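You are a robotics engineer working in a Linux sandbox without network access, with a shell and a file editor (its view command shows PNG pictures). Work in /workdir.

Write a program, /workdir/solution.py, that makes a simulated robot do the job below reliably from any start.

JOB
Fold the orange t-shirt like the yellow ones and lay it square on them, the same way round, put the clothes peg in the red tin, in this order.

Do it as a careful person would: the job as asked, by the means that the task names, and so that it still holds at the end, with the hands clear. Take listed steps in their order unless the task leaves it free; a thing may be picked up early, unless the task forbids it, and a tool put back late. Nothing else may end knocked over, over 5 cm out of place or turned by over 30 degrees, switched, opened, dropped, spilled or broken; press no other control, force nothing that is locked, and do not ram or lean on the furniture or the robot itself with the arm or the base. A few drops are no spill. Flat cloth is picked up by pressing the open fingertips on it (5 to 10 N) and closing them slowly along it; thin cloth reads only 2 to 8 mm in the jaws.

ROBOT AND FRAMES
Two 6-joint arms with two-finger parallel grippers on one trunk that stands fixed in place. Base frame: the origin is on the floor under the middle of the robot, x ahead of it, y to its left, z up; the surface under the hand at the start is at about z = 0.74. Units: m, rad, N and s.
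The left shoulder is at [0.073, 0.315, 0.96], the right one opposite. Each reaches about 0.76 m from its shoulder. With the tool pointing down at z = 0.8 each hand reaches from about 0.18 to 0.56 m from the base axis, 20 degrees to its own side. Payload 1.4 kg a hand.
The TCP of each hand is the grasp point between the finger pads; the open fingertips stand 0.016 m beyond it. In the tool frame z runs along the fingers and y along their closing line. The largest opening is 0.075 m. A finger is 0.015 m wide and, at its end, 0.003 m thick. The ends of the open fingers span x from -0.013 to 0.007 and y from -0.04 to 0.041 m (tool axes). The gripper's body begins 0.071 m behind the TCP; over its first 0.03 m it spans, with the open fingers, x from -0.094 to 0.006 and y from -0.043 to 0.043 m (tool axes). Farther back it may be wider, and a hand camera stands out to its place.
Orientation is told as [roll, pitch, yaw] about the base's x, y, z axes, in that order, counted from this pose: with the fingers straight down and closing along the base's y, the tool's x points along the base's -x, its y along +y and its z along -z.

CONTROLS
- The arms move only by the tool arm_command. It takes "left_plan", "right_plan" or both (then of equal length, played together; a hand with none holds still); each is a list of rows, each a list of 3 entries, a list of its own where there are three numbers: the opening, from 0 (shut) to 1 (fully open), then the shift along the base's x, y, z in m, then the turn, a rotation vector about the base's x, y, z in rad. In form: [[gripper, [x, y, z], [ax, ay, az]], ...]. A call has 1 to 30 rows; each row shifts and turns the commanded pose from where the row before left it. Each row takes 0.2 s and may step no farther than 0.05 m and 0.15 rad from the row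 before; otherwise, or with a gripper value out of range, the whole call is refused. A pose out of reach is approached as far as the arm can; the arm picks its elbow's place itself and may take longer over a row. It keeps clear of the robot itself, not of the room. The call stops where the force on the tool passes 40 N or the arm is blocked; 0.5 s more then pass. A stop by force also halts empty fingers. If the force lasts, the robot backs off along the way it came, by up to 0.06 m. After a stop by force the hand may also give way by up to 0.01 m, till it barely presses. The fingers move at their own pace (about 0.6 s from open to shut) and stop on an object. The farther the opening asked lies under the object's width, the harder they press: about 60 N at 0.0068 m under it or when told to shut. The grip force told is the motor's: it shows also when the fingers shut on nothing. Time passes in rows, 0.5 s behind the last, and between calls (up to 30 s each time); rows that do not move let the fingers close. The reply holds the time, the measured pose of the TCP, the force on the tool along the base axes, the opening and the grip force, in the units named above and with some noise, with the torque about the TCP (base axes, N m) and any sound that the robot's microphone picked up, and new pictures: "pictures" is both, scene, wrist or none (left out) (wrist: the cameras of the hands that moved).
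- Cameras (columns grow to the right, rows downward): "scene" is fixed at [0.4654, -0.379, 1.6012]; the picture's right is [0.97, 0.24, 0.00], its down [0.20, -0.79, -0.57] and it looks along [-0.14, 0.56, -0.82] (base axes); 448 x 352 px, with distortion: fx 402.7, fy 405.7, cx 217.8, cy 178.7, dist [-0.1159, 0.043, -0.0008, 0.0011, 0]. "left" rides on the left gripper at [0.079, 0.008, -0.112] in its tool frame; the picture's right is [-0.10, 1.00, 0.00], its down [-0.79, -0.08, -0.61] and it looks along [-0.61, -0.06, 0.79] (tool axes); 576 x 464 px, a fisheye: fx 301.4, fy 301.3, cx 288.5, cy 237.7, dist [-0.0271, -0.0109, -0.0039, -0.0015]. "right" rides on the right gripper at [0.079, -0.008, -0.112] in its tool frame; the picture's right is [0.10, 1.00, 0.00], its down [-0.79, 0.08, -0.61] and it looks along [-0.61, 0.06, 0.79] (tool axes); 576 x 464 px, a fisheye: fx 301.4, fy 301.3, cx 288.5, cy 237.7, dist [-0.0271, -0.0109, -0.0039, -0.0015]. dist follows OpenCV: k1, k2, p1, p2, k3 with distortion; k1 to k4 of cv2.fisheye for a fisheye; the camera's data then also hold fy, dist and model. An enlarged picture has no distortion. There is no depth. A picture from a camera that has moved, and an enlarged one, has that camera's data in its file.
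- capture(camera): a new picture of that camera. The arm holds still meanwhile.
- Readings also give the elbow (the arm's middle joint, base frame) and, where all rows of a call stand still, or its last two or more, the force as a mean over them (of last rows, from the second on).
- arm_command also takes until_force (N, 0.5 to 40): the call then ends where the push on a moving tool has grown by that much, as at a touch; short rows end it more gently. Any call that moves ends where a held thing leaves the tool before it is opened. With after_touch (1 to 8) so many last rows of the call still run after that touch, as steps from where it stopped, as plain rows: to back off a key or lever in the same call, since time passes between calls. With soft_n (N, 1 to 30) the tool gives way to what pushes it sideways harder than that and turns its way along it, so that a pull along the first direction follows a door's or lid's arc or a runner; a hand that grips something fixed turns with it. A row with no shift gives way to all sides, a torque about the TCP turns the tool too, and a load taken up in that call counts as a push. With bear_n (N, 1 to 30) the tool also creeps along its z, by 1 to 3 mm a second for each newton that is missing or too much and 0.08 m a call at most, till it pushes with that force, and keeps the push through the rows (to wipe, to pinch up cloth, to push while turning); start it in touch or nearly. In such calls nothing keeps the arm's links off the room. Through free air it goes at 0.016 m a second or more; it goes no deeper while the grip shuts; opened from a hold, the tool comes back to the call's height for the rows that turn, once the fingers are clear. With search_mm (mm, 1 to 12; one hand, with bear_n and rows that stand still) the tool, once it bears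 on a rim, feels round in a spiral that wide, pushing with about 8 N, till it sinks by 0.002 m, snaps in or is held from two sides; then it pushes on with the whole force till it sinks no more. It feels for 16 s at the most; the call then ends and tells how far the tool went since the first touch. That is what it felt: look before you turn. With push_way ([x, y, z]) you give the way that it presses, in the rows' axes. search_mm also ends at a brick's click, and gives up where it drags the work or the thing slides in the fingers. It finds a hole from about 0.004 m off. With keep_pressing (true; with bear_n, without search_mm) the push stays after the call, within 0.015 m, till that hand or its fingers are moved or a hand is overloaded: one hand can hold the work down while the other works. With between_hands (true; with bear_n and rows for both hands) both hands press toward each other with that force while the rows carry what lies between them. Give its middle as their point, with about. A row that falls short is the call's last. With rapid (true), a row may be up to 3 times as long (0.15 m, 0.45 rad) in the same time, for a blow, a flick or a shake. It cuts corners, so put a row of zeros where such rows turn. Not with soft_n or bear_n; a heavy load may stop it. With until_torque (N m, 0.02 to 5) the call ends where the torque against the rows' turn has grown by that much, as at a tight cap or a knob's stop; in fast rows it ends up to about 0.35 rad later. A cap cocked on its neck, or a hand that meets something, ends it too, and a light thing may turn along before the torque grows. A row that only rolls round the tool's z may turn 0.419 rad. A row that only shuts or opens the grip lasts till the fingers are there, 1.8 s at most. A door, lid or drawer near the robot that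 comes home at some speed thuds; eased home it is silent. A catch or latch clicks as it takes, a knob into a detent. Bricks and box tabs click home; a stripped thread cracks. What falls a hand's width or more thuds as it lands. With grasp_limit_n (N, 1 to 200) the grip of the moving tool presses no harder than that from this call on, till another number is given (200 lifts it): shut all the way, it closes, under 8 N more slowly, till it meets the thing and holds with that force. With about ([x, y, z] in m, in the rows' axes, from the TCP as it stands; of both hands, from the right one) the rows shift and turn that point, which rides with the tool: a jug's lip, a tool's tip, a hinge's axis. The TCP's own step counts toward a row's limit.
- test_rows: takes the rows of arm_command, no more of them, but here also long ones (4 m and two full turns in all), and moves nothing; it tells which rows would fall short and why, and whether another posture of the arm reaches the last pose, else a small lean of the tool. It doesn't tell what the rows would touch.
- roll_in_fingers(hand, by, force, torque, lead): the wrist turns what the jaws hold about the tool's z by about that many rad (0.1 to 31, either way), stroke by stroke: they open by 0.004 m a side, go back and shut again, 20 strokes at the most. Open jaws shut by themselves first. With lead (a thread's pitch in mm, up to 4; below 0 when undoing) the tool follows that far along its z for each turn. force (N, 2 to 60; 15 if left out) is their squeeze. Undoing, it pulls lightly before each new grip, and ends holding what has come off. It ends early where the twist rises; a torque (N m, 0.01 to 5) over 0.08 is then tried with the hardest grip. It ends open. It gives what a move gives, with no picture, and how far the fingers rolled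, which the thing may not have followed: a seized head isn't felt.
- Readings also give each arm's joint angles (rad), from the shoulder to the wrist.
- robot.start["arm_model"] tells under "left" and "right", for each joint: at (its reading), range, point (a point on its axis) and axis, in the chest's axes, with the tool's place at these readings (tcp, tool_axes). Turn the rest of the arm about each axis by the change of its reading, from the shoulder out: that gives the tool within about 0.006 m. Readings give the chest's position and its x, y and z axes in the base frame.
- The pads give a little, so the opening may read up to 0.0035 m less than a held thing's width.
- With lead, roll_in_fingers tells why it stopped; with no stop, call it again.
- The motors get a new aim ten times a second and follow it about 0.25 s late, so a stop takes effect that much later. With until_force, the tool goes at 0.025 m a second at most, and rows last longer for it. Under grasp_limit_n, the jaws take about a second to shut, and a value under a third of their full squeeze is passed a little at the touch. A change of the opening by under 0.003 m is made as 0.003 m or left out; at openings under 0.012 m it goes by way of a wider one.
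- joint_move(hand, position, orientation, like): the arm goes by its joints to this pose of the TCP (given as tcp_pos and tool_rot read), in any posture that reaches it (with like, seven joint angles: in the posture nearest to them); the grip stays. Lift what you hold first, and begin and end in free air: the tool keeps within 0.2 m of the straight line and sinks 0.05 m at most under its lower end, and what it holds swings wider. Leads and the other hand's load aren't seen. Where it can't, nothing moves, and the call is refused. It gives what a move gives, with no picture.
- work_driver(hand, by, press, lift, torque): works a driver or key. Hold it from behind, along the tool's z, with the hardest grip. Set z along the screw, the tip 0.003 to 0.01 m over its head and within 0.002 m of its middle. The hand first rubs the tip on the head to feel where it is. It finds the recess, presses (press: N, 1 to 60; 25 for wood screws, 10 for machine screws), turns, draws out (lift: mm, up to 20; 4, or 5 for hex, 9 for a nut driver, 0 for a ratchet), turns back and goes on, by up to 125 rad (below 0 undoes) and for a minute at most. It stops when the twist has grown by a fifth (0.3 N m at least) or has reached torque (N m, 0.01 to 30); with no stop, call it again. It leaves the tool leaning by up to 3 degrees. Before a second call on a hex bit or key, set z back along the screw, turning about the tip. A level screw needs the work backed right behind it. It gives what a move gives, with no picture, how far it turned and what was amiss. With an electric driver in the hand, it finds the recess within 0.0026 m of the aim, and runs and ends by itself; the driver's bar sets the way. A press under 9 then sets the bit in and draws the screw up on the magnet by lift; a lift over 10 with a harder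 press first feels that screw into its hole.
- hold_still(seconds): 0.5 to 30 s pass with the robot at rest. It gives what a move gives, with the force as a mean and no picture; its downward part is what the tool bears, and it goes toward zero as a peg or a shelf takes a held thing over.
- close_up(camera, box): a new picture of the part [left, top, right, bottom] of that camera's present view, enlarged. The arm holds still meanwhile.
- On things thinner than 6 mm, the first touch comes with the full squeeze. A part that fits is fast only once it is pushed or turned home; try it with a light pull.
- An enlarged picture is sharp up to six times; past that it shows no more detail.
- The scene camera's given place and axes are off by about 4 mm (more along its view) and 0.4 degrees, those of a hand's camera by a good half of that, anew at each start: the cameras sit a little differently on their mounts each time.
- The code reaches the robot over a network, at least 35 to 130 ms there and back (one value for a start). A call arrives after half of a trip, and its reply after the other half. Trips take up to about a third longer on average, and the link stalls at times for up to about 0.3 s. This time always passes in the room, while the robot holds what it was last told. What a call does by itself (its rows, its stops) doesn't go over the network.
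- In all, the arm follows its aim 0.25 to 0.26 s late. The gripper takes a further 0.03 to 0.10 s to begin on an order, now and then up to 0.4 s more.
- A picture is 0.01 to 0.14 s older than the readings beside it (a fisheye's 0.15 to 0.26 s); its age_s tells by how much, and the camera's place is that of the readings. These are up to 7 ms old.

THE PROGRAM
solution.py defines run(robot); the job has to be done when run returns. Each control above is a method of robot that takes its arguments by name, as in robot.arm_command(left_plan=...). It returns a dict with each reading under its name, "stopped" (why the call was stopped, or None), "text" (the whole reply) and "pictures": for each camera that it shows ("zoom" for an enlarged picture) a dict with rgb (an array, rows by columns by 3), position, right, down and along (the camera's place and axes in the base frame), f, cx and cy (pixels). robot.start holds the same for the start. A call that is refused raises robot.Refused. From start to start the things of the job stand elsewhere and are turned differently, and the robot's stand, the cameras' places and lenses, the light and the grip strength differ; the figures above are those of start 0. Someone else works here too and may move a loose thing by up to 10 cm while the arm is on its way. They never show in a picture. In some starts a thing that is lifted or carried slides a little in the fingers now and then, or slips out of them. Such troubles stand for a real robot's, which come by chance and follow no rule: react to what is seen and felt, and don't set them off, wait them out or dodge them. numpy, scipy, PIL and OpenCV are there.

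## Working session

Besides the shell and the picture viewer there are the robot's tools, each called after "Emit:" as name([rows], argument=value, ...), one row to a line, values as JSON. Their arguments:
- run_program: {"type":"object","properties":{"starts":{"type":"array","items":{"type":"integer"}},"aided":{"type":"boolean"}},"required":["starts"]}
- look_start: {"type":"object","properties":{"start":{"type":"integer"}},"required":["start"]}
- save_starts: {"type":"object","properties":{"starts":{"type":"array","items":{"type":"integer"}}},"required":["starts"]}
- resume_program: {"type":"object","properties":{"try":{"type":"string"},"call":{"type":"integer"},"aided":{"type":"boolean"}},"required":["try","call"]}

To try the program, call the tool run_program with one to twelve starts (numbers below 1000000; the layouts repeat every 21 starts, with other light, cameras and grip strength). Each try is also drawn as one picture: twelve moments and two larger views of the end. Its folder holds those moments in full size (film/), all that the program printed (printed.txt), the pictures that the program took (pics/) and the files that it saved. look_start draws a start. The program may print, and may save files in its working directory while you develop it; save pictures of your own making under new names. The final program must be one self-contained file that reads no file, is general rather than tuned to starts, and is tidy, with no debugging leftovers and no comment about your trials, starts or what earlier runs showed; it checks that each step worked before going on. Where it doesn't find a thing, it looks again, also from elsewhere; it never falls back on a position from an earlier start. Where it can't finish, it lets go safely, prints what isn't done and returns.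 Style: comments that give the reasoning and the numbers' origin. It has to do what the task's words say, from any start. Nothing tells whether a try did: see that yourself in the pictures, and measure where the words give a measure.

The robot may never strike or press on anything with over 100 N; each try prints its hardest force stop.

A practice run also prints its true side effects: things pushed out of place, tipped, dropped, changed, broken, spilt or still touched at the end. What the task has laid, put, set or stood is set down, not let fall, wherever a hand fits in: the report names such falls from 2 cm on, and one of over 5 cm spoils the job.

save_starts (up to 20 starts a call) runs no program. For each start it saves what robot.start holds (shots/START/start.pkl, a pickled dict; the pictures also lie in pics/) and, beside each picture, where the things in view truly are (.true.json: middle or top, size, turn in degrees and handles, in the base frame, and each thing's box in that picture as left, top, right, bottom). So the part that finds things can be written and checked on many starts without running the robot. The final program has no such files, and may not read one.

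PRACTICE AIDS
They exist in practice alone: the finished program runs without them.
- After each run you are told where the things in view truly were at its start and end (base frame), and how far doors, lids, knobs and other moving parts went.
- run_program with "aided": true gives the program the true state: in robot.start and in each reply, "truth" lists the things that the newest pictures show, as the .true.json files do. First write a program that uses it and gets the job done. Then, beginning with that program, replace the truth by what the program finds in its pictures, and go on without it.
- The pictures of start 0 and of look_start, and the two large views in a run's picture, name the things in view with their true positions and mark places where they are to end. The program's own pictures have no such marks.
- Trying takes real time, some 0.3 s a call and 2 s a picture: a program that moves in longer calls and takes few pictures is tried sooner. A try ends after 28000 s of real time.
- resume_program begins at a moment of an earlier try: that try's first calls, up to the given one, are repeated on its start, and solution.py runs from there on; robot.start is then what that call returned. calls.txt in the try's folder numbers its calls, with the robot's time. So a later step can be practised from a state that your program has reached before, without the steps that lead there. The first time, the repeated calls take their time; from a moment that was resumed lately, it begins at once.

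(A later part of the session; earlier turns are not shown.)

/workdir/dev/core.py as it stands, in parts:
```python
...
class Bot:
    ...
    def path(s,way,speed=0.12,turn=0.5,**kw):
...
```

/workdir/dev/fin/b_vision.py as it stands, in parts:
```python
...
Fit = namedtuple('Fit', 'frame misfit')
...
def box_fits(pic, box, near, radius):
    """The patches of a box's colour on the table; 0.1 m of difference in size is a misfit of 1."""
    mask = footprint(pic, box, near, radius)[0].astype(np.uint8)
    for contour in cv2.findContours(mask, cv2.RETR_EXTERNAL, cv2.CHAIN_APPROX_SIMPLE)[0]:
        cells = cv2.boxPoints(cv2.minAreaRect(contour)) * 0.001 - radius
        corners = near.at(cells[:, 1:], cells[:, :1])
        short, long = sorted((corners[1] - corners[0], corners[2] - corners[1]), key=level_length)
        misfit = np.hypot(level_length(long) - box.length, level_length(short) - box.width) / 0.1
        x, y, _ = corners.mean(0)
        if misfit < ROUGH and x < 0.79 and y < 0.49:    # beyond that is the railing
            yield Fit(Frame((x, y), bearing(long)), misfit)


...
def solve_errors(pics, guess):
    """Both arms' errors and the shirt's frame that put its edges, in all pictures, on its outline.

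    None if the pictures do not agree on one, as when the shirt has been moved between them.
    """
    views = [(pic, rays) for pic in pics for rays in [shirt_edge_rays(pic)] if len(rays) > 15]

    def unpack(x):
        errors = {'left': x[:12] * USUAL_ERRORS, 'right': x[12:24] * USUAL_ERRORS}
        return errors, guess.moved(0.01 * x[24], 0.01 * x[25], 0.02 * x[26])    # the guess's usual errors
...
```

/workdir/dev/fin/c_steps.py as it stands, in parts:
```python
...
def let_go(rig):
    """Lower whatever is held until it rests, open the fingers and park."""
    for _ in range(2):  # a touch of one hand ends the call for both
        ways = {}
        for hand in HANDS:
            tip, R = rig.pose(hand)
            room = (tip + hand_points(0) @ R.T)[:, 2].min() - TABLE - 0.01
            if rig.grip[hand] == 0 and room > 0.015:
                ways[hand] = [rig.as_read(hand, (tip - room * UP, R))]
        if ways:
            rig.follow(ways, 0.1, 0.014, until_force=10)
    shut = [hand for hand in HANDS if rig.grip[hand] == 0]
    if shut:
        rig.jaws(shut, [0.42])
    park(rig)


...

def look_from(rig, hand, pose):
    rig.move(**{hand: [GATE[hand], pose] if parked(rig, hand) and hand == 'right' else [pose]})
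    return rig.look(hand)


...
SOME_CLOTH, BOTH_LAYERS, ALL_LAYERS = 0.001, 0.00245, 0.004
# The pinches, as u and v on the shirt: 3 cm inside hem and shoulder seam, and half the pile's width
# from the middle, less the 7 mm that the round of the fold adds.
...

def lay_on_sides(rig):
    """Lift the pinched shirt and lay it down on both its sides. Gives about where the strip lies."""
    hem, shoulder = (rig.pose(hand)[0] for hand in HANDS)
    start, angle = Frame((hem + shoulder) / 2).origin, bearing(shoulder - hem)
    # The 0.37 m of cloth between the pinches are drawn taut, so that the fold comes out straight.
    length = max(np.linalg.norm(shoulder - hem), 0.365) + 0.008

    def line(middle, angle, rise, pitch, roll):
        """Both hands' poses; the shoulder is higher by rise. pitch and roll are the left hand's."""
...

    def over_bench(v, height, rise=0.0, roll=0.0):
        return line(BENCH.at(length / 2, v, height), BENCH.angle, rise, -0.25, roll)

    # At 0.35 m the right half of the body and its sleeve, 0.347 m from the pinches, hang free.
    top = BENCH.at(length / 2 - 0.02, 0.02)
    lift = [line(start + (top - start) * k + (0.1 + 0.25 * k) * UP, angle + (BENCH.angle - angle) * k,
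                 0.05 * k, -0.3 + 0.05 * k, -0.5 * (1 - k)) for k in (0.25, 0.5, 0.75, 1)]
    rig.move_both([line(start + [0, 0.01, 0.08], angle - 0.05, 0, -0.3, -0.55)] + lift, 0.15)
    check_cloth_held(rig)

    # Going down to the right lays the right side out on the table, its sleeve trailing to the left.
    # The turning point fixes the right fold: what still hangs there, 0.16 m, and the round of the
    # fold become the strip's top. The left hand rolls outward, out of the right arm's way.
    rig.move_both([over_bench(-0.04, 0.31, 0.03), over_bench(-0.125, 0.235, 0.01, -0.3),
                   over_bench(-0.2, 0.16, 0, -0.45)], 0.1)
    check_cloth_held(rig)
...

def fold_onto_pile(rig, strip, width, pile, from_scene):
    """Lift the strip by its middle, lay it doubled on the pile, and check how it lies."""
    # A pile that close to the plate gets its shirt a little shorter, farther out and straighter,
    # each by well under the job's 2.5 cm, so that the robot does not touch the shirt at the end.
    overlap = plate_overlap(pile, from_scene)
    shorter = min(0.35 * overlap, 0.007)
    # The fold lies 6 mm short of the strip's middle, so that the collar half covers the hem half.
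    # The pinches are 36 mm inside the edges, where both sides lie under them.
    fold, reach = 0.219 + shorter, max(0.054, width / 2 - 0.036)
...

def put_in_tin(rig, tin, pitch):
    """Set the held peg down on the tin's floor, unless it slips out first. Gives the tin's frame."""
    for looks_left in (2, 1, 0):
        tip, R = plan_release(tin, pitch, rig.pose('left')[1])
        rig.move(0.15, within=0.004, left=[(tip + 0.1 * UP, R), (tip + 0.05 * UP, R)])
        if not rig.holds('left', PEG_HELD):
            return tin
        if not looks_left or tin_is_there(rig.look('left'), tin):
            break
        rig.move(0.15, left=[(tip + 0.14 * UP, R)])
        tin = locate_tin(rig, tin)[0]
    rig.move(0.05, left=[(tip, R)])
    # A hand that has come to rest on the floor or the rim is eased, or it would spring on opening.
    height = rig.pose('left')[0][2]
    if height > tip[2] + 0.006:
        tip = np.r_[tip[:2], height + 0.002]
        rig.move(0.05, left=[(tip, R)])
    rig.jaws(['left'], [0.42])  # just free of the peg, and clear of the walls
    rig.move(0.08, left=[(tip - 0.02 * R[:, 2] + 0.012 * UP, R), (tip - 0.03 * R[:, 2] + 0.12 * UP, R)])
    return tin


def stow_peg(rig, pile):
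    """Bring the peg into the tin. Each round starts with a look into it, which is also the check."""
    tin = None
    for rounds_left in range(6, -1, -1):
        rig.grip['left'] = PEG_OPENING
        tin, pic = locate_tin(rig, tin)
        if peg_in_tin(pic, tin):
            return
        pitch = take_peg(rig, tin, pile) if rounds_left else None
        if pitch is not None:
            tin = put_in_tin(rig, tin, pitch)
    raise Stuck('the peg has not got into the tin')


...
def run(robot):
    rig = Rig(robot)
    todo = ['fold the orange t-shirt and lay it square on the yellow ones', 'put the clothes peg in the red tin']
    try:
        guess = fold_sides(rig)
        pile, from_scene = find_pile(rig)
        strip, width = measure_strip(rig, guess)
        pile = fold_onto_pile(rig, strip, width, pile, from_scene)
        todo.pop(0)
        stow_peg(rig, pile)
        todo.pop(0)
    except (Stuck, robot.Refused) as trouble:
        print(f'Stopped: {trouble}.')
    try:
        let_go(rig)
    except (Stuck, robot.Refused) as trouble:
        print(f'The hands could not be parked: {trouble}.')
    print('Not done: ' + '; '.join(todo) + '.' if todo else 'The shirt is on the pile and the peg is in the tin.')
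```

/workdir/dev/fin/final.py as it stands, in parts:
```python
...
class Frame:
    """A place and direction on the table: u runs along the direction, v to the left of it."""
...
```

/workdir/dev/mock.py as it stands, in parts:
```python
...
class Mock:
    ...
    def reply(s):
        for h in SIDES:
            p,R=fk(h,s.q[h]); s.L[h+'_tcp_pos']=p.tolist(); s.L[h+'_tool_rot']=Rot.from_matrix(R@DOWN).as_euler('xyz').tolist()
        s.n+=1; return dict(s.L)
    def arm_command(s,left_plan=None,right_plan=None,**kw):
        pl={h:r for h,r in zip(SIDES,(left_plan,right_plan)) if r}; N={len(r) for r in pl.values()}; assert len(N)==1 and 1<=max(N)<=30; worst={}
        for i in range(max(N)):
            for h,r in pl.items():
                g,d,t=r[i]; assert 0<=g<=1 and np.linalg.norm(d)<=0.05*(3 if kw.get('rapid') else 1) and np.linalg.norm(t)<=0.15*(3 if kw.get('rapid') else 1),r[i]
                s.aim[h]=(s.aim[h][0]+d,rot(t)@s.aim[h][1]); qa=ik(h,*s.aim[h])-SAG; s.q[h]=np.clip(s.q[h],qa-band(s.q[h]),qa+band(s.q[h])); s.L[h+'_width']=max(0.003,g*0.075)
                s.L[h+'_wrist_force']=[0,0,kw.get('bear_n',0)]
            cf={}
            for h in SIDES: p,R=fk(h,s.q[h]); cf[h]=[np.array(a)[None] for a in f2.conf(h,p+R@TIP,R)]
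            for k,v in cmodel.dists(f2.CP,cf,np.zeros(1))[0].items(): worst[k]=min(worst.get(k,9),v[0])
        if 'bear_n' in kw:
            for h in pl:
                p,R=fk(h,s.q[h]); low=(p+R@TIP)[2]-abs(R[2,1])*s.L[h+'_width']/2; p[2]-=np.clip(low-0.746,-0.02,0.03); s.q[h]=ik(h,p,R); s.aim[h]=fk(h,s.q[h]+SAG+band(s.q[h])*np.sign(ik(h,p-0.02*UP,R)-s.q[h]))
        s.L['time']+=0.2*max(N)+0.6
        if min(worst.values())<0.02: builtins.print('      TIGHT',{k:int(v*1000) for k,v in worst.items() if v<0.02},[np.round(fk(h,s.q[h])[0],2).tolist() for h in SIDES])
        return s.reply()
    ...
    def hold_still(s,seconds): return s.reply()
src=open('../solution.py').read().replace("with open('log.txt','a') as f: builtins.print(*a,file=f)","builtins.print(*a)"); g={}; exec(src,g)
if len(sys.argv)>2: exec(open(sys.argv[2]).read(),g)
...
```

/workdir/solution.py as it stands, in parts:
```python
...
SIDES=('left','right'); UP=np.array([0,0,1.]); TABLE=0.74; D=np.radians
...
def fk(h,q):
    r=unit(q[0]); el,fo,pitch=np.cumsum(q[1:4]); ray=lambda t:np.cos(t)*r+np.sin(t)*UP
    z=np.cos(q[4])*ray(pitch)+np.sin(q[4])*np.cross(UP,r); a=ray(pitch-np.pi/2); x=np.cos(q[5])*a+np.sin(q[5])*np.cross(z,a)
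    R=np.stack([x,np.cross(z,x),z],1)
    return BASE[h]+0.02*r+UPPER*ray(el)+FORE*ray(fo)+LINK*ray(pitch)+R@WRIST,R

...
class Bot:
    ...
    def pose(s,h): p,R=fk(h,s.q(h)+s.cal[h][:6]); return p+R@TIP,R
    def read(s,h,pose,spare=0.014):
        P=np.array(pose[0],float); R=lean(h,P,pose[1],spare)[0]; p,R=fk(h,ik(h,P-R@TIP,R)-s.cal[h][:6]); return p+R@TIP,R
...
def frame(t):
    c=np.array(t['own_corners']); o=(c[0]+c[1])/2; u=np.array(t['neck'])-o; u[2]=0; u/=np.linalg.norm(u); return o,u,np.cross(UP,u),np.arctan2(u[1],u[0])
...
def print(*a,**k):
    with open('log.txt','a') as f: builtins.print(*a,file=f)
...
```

```bash
cd /workdir/dev/fin && sed -i 's/0.1 m of difference in size is a misfit of 1/0.12 m of difference in size is a misfit of 1/; s|level_length(short) - box.width) / 0.1$|level_length(short) - box.width) / 0.12|' b_vision.py && cat > mk.sh <<'E'
#!/bin/bash
cd /workdir/dev/fin; cat a_core.py b_vision.py c_steps.py > final.py; cat final.py "$@" > ../../solution.py; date
E
chmod +x mk.sh; ./mk.sh; cat > mock2.py <<'E'
"mock2.py STARTS [trouble]: final.py on a kinematic stand-in"
import sys,os,inspect; sys.path.insert(0,'..'); os.chdir('..')
src=open('mock.py').read(); exec(src[:src.index("src=open(")].replace("builtins.print('      TIGHT',","builtins.print('TIGHT',where(),").replace(",[np.round(fk(h,s.q[h])[0],2).tolist() for h in SIDES])",",end='; ')"))
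sys.path.insert(0,'fin'); import final as N
def where(): return [f'{f.function}:{f.lineno}' for f in inspect.stack() if f.filename.endswith('final.py') and f.function not in('send','follow','move','<genexpr>','move_both','jaws','press','look_from')][0]
class M2(Mock):
    def arm_command(s,**k):
        r=super().arm_command(**k)
        for h in SIDES:
            if s.L[h+'_width']<=0.003: s.L[h+'_width']=r[h+'_width']=s.held(h)
        w=where()
        if w.startswith('put_in_tin') and 0.4<k['left_plan'][-1][0]<0.5: s.inside=True
        q=s.q['left']
        if abs(q[5])>2.09 or abs(s.q['right'][5])>2.09: print('ROLL LIMIT',w,end='; ')
        if TR=='force' and w.startswith('fold_onto') and s.L['time']>125 and not s.hit: s.hit=True; r['stopped']='the force on the tool passed its limit at 40 N'
        return r
    def held(s,h):
        st=[f.function for f in inspect.stack()]
        if TR=='slip' and 'put_in_tin' in st and not s.hit: s.hit=True; return 0.
        if TR=='cloth' and 'lay_on_sides' in st: return 0.
        if TR=='nopinch': return 0.
        return 0.016 if 'stow_peg' in st else 0.006
    def capture(s,camera): r=s.reply(); r['pictures']={camera:s.start['pictures'][camera]}; return r
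TR=sys.argv[2] if len(sys.argv)>2 else ''
def tr(n): return max([t for t in M.start['truth'] if t['name'].startswith(n)],key=lambda t:t.get('centre',[0,0,0])[2])
def shirt(*a): o,u,v,a=frame(tr('orange')); return N.Fit(N.Frame(o,a),0 if TR!='noshirt' else 1)
def once(tag):
    if TR==tag and not M.hit: M.hit=True; return False
    return True
N.fit_shirt=shirt; N.match=lambda pic,g,guess,*a,**k:N.Fit(guess,0 if a[1]>0.22 or once('shoulder') else 1)
N.solve_errors=lambda p,g:({h:np.full(12,1e-6) for h in SIDES},g) if once('cal') else None
N.fit_pile=lambda p,n:N.Fit(N.Frame(tr('folded')['centre'],D(tr('folded')['yaw']+90)),0 if TR!='nopile' else 1)
N.fit_strip=lambda p,g:(g,0.445,0.19) if once('strip') else None; N.lies_square=lambda *a:once('square'); N.tin_is_there=lambda *a:once('tin'); N.peg_in_tin=lambda *a:M.inside
N.fit_peg=lambda *a:N.Fit(N.Frame(tr('clothes')['centre'],D(tr('clothes')['yaw'])),0) if TR!='nopeg' else N.Fit(None,np.inf)
N.fit_tin=lambda *a:N.Fit(N.Frame(tr('peg tin')['top'],D(tr('peg tin')['yaw'])),0) if TR!='notin' else N.Fit(None,np.inf)
for n in sys.argv[1].split(','):
    M=M2(int(n)); M.inside=M.hit=False; print(n,TR,end=': '); N.run(M); print('   time',round(M.L['time']),'calls',M.n)
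E
python3 mock2.py 0,1,2,3,4,5,6,7,8,9,10,11,12,13,14,15,16,17,18,19,20 2>&1 | paste - - | sed -e 's/The shirt is on the pile and the peg is in the tin/OK/' -e "s/'//g" | cut -c1-420
```

```text
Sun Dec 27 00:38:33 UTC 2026
Traceback (most recent call last):	  File "/workdir/dev/fin/mock2.py", line 3, in <module>
  File "<string>", line 3, in <module>	ModuleNotFoundError: No module named base
```

```bash
cd /workdir/dev/fin && sed -i "s|sys.path.insert(0,'..'); os.chdir('..')|sys.path.insert(0,'/workdir/dev'); os.chdir('..')|" mock2.py; cat > m2.sh <<'E'
OMP_NUM_THREADS=1 python3 mock2.py "$@" 2>&1 | sed -e 's/The shirt is on the pile and the peg is in the tin/OK/' -e "s/'//g" | awk '/^   time/{print; next}{printf "%s ",$0}' | cut -c1-520
E
bash m2.sh 0,1,2,3,4,5,6,7,8,9,10,11,12,13,14,15,16,17,18,19,20
```

```text
0 : TIGHT pinch:815 {arms: 14}; TIGHT pinch:816 {arms: 14}; TIGHT pinch:820 {arms: 15}; TIGHT fold_onto_pile:1057 {arms: 18}; TIGHT fold_onto_pile:1075 {left: 19}; TIGHT fold_onto_pile:1080 {left: 19}; TIGHT fold_onto_pile:1081 {left: 14}; OK.    time 146 calls 102
1 : TIGHT pinch:815 {arms: 14}; TIGHT pinch:816 {arms: 14}; TIGHT pinch:820 {arms: 15}; TIGHT fold_onto_pile:1057 {arms: 18}; TIGHT fold_onto_pile:1075 {right: 13}; TIGHT fold_onto_pile:1080 {right: 13}; OK.    time 147 calls 102
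2 : TIGHT pinch:815 {arms: 14}; TIGHT pinch:816 {arms: 14}; TIGHT pinch:820 {arms: 15}; TIGHT fold_onto_pile:1057 {arms: 17}; TIGHT fold_onto_pile:1075 {left: 15, right: 10}; TIGHT fold_onto_pile:1080 {left: 15, right: 10}; TIGHT fold_onto_pile:1081 {left: 12, right: 7}; OK.    time 149 calls 102
3 : TIGHT pinch:816 {left: 13}; TIGHT pinch:818 {left: 12}; TIGHT pinch:820 {left: 12}; TIGHT pinch:815 {arms: 14}; TIGHT pinch:816 {arms: 14}; TIGHT pinch:820 {arms: 15}; TIGHT fold_onto_pile:1057 {arms: 17}; TIGHT fold_onto_pile:1075 {left: 16, right: 18}; TIGHT fold_onto_pile:1080 {left: 16, right: 18}; TIGHT fold_onto_pile:1081 {left: 12}; OK.    time 147 calls 102
4 : TIGHT pinch:815 {arms: 14}; TIGHT pinch:816 {arms: 14}; TIGHT pinch:820 {arms: 15}; TIGHT fold_onto_pile:1057 {arms: 17}; OK.    time 148 calls 102
5 : TIGHT pinch:816 {left: 19}; TIGHT pinch:818 {left: 19}; TIGHT pinch:820 {left: 19}; TIGHT pinch:815 {arms: 14}; TIGHT pinch:816 {arms: 14}; TIGHT pinch:820 {arms: 15}; TIGHT fold_onto_pile:1057 {arms: 17}; TIGHT fold_onto_pile:1075 {right: 12}; TIGHT fold_onto_pile:1080 {right: 12}; TIGHT fold_onto_pile:1081 {right: 7}; OK.    time 147 calls 102
6 : TIGHT pinch:815 {arms: 14}; TIGHT pinch:816 {arms: 14}; TIGHT pinch:820 {arms: 15}; TIGHT fold_onto_pile:1057 {arms: 17}; TIGHT fold_onto_pile:1075 {right: 17}; TIGHT fold_onto_pile:1080 {right: 17}; TIGHT fold_onto_pile:1081 {left: 16}; OK.    time 147 calls 102
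7 : TIGHT pinch:815 {arms: 14}; TIGHT pinch:816 {arms: 14}; TIGHT pinch:820 {arms: 15}; TIGHT fold_onto_pile:1057 {arms: 18}; OK.    time 148 calls 102
8 : TIGHT pinch:815 {arms: 14}; TIGHT pinch:816 {arms: 14}; TIGHT pinch:820 {arms: 15}; TIGHT fold_onto_pile:1057 {arms: 17}; OK.    time 147 calls 102
9 : TIGHT pinch:816 {left: 16}; TIGHT pinch:818 {left: 15}; TIGHT pinch:820 {left: 15}; TIGHT pinch:815 {arms: 14}; TIGHT pinch:816 {arms: 15}; TIGHT pinch:820 {arms: 15}; TIGHT fold_onto_pile:1057 {arms: 17}; TIGHT fold_onto_pile:1075 {right: 14}; TIGHT fold_onto_pile:1080 {right: 14}; TIGHT fold_onto_pile:1081 {left: 17}; OK.    time 147 calls 102
10 : TIGHT pinch:816 {left: 14}; TIGHT pinch:818 {left: 14}; TIGHT pinch:820 {left: 14}; TIGHT pinch:815 {arms: 14}; TIGHT pinch:816 {arms: 14}; TIGHT pinch:820 {arms: 15}; TIGHT fold_onto_pile:1057 {arms: 17}; TIGHT fold_onto_pile:1075 {right: 12}; TIGHT fold_onto_pile:1080 {right: 12}; TIGHT fold_onto_pile:1081 {right: 7}; OK.    time 147 calls 102
11 : TIGHT pinch:815 {arms: 14}; TIGHT pinch:816 {arms: 14}; TIGHT pinch:820 {arms: 15}; TIGHT fold_onto_pile:1057 {arms: 17}; TIGHT fold_onto_pile:1075 {right: 8}; TIGHT fold_onto_pile:1080 {right: 8}; TIGHT fold_onto_pile:1081 {right: 17}; OK.    time 148 calls 102
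12 : TIGHT pinch:816 {left: 13}; TIGHT pinch:818 {left: 12}; TIGHT pinch:820 {left: 12}; TIGHT pinch:815 {arms: 15}; TIGHT pinch:816 {arms: 14}; TIGHT pinch:820 {arms: 15}; TIGHT fold_onto_pile:1057 {arms: 17}; TIGHT fold_onto_pile:1075 {left: 16, right: 10}; TIGHT fold_onto_pile:1080 {left: 17, right: 10}; TIGHT fold_onto_pile:1081 {left: 13, right: 7}; OK.    time 147 calls 102
13 : TIGHT pinch:815 {arms: 14}; TIGHT pinch:816 {arms: 14}; TIGHT pinch:820 {arms: 15}; TIGHT fold_onto_pile:1057 {arms: 18}; OK.    time 148 calls 102
14 : TIGHT pinch:818 {left: 19}; TIGHT pinch:820 {left: 19}; TIGHT pinch:815 {arms: 14}; TIGHT pinch:816 {arms: 14}; TIGHT pinch:820 {arms: 15}; TIGHT fold_onto_pile:1057 {arms: 17}; TIGHT fold_onto_pile:1075 {left: 11, right: 10}; TIGHT fold_onto_pile:1080 {left: 11, right: 10}; TIGHT fold_onto_pile:1081 {left: 7, right: 18}; OK.    time 147 calls 102
15 : TIGHT pinch:816 {left: 19}; TIGHT pinch:818 {left: 18}; TIGHT pinch:815 {arms: 14}; TIGHT pinch:816 {arms: 14}; TIGHT pinch:820 {arms: 15}; TIGHT fold_onto_pile:1057 {arms: 17}; TIGHT fold_onto_pile:1075 {right: 9}; TIGHT fold_onto_pile:1080 {right: 9}; TIGHT fold_onto_pile:1081 {left: 17, right: 18}; OK.    time 146 calls 102
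16 : TIGHT pinch:815 {arms: 14}; TIGHT pinch:816 {arms: 14}; TIGHT pinch:820 {arms: 15}; TIGHT fold_onto_pile:1057 {arms: 17}; TIGHT fold_onto_pile:1075 {right: 11}; TIGHT fold_onto_pile:1080 {right: 11}; TIGHT fold_onto_pile:1081 {right: 8, arms: 19}; OK.    time 147 calls 102
17 : TIGHT pinch:815 {arms: 14}; TIGHT pinch:816 {arms: 14}; TIGHT pinch:820 {arms: 15}; TIGHT fold_onto_pile:1057 {arms: 17}; TIGHT fold_onto_pile:1075 {right: 14}; TIGHT fold_onto_pile:1080 {right: 14}; OK.    time 149 calls 102
18 : TIGHT pinch:816 {left: 18}; TIGHT pinch:818 {left: 17}; TIGHT pinch:815 {arms: 14}; TIGHT pinch:816 {arms: 14}; TIGHT pinch:820 {arms: 15}; TIGHT fold_onto_pile:1057 {arms: 17}; TIGHT fold_onto_pile:1075 {left: 18, right: 5}; TIGHT fold_onto_pile:1080 {left: 18, right: 5}; TIGHT fold_onto_pile:1081 {left: 14, right: 16}; OK.    time 146 calls 102
19 : TIGHT pinch:815 {arms: 14}; TIGHT pinch:816 {arms: 14}; TIGHT pinch:820 {arms: 15}; TIGHT fold_onto_pile:1057 {arms: 17}; OK.    time 148 calls 102
20 : TIGHT pinch:815 {arms: 14}; TIGHT pinch:816 {arms: 14}; TIGHT pinch:820 {arms: 15}; TIGHT fold_onto_pile:1057 {arms: 17}; OK.    time 147 calls 102
```

```bash
cd /workdir/dev/fin && for t in cal shoulder strip square tin slip force cloth nopinch noshirt nopile nopeg notin; do OMP_NUM_THREADS=1 python3 mock2.py 2,17 $t 2>&1 | sed -E -e "s/'//g" -e 's/TIGHT (pinch|fold_onto_pile):[0-9]+ \{[^}]*\}; //g' -e 's/The shirt is on the pile and the peg is in the tin/OK/' | awk '/^   time/{print; next}{printf "%s ",$0}' | cut -c1-420; done
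```

```text
2 cal: OK.    time 185 calls 135
17 cal: OK.    time 186 calls 135
2 shoulder: OK.    time 173 calls 117
17 shoulder: OK.    time 172 calls 117
2 strip: OK.    time 154 calls 105
17 strip: OK.    time 154 calls 105
2 square: OK.    time 152 calls 105
17 square: OK.    time 153 calls 105
2 tin: OK.    time 156 calls 110
17 tin: OK.    time 155 calls 110
2 slip: OK.    time 167 calls 119
17 slip: OK.    time 166 calls 119
2 force: OK.    time 149 calls 102
17 force: OK.    time 149 calls 102
2 cloth: Stopped: the shirt has slipped out of the fingers. TIGHT let_go:753 {left: 1}; TIGHT let_go:756 {left: 1}; TIGHT park:740 {left: 3}; Not done: fold the orange t-shirt and lay it square on the yellow ones; put the clothes peg in the red tin.    time 70 calls 52
17 cloth: Stopped: the shirt has slipped out of the fingers. TIGHT let_go:753 {left: 1}; TIGHT let_go:756 {left: 1}; TIGHT park:740 {left: 3}; Not done: fold the orange t-shirt and lay it square on the yellow ones; put the clothes peg in the red tin.    time 71 calls 52
2 nopinch: Stopped: the shirt could not be taken up. Not done: fold the orange t-shirt and lay it square on the yellow ones; put the clothes peg in the red tin.    time 134 calls 92
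17 nopinch: Stopped: the shirt could not be taken up. Not done: fold the orange t-shirt and lay it square on the yellow ones; put the clothes peg in the red tin.    time 136 calls 92
2 noshirt: Stopped: the orange shirt is not to be seen lying flat. Not done: fold the orange t-shirt and lay it square on the yellow ones; put the clothes peg in the red tin.    time 18 calls 10
17 noshirt: Stopped: the orange shirt is not to be seen lying flat. Not done: fold the orange t-shirt and lay it square on the yellow ones; put the clothes peg in the red tin.    time 18 calls 10
2 nopile: Stopped: the yellow pile is not to be seen. Not done: fold the orange t-shirt and lay it square on the yellow ones; put the clothes peg in the red tin.    time 91 calls 73
17 nopile: Stopped: the yellow pile is not to be seen. Not done: fold the orange t-shirt and lay it square on the yellow ones; put the clothes peg in the red tin.    time 92 calls 73
2 nopeg: Stopped: the clothes peg is not to be seen. Not done: put the clothes peg in the red tin.    time 136 calls 99
17 nopeg: Stopped: the clothes peg is not to be seen. Not done: put the clothes peg in the red tin.    time 137 calls 99
2 notin: Stopped: the red tin is not to be seen. Not done: put the clothes peg in the red tin.    time 136 calls 95
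17 notin: Stopped: the red tin is not to be seen. Not done: put the clothes peg in the red tin.    time 137 calls 95
```

```bash
cd /workdir/dev/fin && cat ../cmodel.py | cut -c1-240 | head -40; sed -i "s/s.L\['time'\]>125/s.L['time']>105/" mock2.py;  python3 mock2.py 2 force 2>&1 | sed -E -e "s/'//g" -e 's/TIGHT (pinch|fold_onto_pile):[0-9]+ \{[^}]*\}; //g'; sed -e "s/        q=s.q\['left'\]/        q=s.q['left']; w.startswith('let_go') and print([(fk(h,s.q[h])[0].round(3),np.degrees(s.q[h]).round()) for h in SIDES])/" mock2.py > /tmp/m3.py; python3 /tmp/m3.py 2 cloth
```

```text
import numpy as np,pickle,os
# capsules in the tool frame: a(3), b(3), r, mirrored?, n
C0=[([-0.003,0.003,0.012],[0.0,0.035,-0.07],0.012,1,5),([-0.005,0.003,0.012],[-0.06,0.03,-0.07],0.012,1,5),
    ([-0.003,0.038,-0.08],[-0.085,0.038,-0.08],0.018,1,4),([-0.085,0.0,-0.085],[-0.005,0.0,-0.085],0.018,0,3),
    ([-0.044,0,-0.11],[-0.044,0,-0.166],0.04,0,3),([0.079,0,-0.12],[0.075,0,-0.125],0.025,0,2),([0.07,0,-0.125],[-0.01,0,-0.15],0.015,0,4)]
X0=np.r_[np.concatenate([np.r_[a,b,r] for a,b,r,_,_ in C0]),[0.045,0.03,0.045,0.04,0.045,0.05,0.0,0.0,0.0,0.02]]
def spheres(x,h,p,R,P,A,g):
    loc=[];rad=[];op=[]
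    for i,(_,_,_,mir,n) in enumerate(C0):
        a,b,r=x[7*i:7*i+3],x[7*i+3:7*i+6],x[7*i+6]; pts=a+(b-a)*np.linspace(0,1,n)[:,None]
        for s in ((1,-1) if mir else (1,)):
            loc.append(pts*[1,s,1]); rad+=[r]*n; op+=[s*mir*(0.0375 if i<2 else x[-1])]*n
    loc=np.concatenate(loc)[None]+g[:,None,None]*np.array(op)[None,:,None]*[0,1,0]
    S=[p[:,None]+np.einsum('nij,nsj->nsi',R,loc)]
    wr,wo,j4r,far,uar,basr,m,fo,uo,_=x[-10:]
    W=p+R@np.array([-0.044,0,-0.166]); sg=1 if h=='left' else -1
    def seg(a,b,n,r): S.append(a[:,None]+(b-a)[:,None]*np.linspace(0,1,n)[None,:,None]); rad.extend([r]*n)
    seg(W,P[:,4]+A[:,4]*wo*sg,3,wr); seg((P[:,3]+P[:,4])/2,P[:,3],2,j4r); nh=len(rad)
    def off(a,b,o): d=np.cross(b-a,A[:,2]); return o*d/np.linalg.norm(d,axis=1)[:,None]
    o=off(P[:,2],P[:,3],fo); seg(P[:,3]+o,P[:,2]+o,8,far); o=off(P[:,1],P[:,2],uo); seg(P[:,2]+o,P[:,1]+o,8,uar)
    B=P[:,0]*[1,1,0]; seg(B+[0,0,0.87],B+[0,0,0.96],3,basr)
    return np.concatenate(S,1),np.array(rad),nh
def boxd(a,lo,hi):
    e=np.maximum(np.array(lo)-a,a-np.array(hi)); return np.linalg.norm(np.maximum(e,0),axis=-1)+np.minimum(e.max(-1),0)
def dists(x,cf,g):
    out={};S={}
    for h in cf:
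        a,r,n=S[h]=spheres(x,h,*cf[h],g)
        dp=(boxd(a[:,:n],[-0.1,-0.436,0.794],[0.164,0.436,0.858])-r[:n]).min(1)
        ds=(np.linalg.norm(a[:,:n-2,None]-a[:,None,-5:],axis=3)-r[:n-2,None]-r[None,-5:]).min((1,2))
        out[h]=np.minimum(dp,ds)
    if len(cf)==2:
        a,r,_=S['left']; b=S['right'][0]
        d2=(a*a).sum(2)[:,:,None]+(b*b).sum(2)[:,None]-2*a@b.transpose(0,2,1)
        out['arms']=(np.sqrt(np.maximum(d2,0))-r[:,None]-r[None]).min((1,2))-x[-4]
    return out,S
if __name__=='__main__':
    from scipy.optimize import least_squares
    data=pickle.load(open('cdata.pkl','rb'))
    cf={h:[np.array([d[3][h][i] for d in data]) for i in range(4)] for h in('left','right')}
2 force: Stopped: a hand has met something in its way.
TIGHT let_go:753 {left: 10, right: -2}; TIGHT let_go:756 {left: 10, right: -2}; TIGHT park:740 {left: 6, right: -2}; Not done: fold the orange t-shirt and lay it square on the yellow ones; put the clothes peg in the red tin.
   time 116 calls 72
2 cloth: Stopped: the shirt has slipped out of the fingers.
TIGHT let_go:753 {'left': 1}; [(array([0.283, 0.115, 0.766]), array([ -33.,   71., -125.,  -18.,   -7.,  -15.])), (array([ 0.626, -0.006,  0.803]), array([ 30.,  32., -74.,  19., -19.,  28.]))]
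TIGHT let_go:756 {'left': 1}; [(array([0.283, 0.115, 0.766]), array([ -33.,   71., -125.,  -18.,   -7.,  -15.])), (array([ 0.626, -0.006,  0.803]), array([ 30.,  32., -74.,  19., -19.,  28.]))]
TIGHT park:740 {'left': 3}; Not done: fold the orange t-shirt and lay it square on the yellow ones; put the clothes peg in the red tin.
   time 70 calls 52
```

```bash
cd /workdir/dev/fin && sed -i 's/\.min() - TABLE - 0.01$/.min() - TABLE - 0.015/' c_steps.py && cat > w1.py <<'E'


# ---- development wrapper
import builtins, pickle, inspect
KEPT = {}
def log(*a):
    with open('log.txt', 'a') as f: builtins.print(*a, file=f)
Frame.__repr__ = lambda s: f'F({s.origin[0]:.3f},{s.origin[1]:.3f},{np.degrees(s.angle):.1f})'
Fit.__repr__ = lambda s: f'{s.frame} m={s.misfit:.2f}'
def _where(): return [f'{f.function}:{f.lineno}' for f in inspect.stack()[2:] if f.function not in ('send','follow','move','<genexpr>','move_both','jaws','press','look_from','inner')][0]
_send = Rig.send
def send(s, rows, drag=None, **k):
    try: return _send(s, rows, drag, **k)
    finally:
        L = s.reply
        log(f"{L['time']:5.1f}", _where(), *[f"{h[0]}{(s.pose(h)[0]*1e3).round().astype(int).tolist()} r{np.degrees(L[h+'_tool_rot']).round().astype(int).tolist()} F{L[h+'_wrist_force'][2]} w{L[h+'_width']*1e3:.1f}".replace(', ', ',') for h in rows], L['stopped'] or '', *[f'!! {k[-20:]}: {v}' for k, v in L.items() if 'out of reach' in k or 'sound' in k])
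Rig.send = send
def _spy(name, keep=False, show=lambda r: r):
    f = globals()[name]
    def inner(*a, **k):
        r = f(*a, **k); log('  ', name, show(r))
        if keep: KEPT.setdefault(name, []).append((a, r)); pickle.dump([(n, [[{'frame': (x.origin, x.angle)} if isinstance(x, Frame) else x for x in a if isinstance(x, (dict, Frame))] for a, r in v]) for n, v in KEPT.items()], open('kept.pkl', 'wb'))
        return r
    globals()[name] = inner
for n in ('fit_shirt', 'fit_pile', 'plate_overlap'): _spy(n)
for n in ('fit_strip', 'lies_square', 'peg_in_tin', 'tin_is_there', 'fit_peg', 'fit_tin'): _spy(n, True)
_spy('solve_errors', show=lambda r: r and (r[1], [np.degrees(c[:6]).round(1).tolist() for c in r[0].values()]))
_spy('plan_release', show=lambda r: r[0].round(3))
_match = match
def match(*a, **k):
    r = _match(*a, **k)
    if k.get('pull'): log('   match', a[2], r)
    return r
_run = run
def run(robot):
    pickle.dump(robot.start.get('truth'), open('truth0.pkl', 'wb'))
    _run(robot)
    pickle.dump(robot.capture(camera='scene').get('truth'), open('truth1.pkl', 'wb'))
E
./mk.sh w1.py; python3 -c "import ast;ast.parse(open('/workdir/solution.py').read())"
```

```text
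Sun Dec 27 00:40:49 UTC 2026
```

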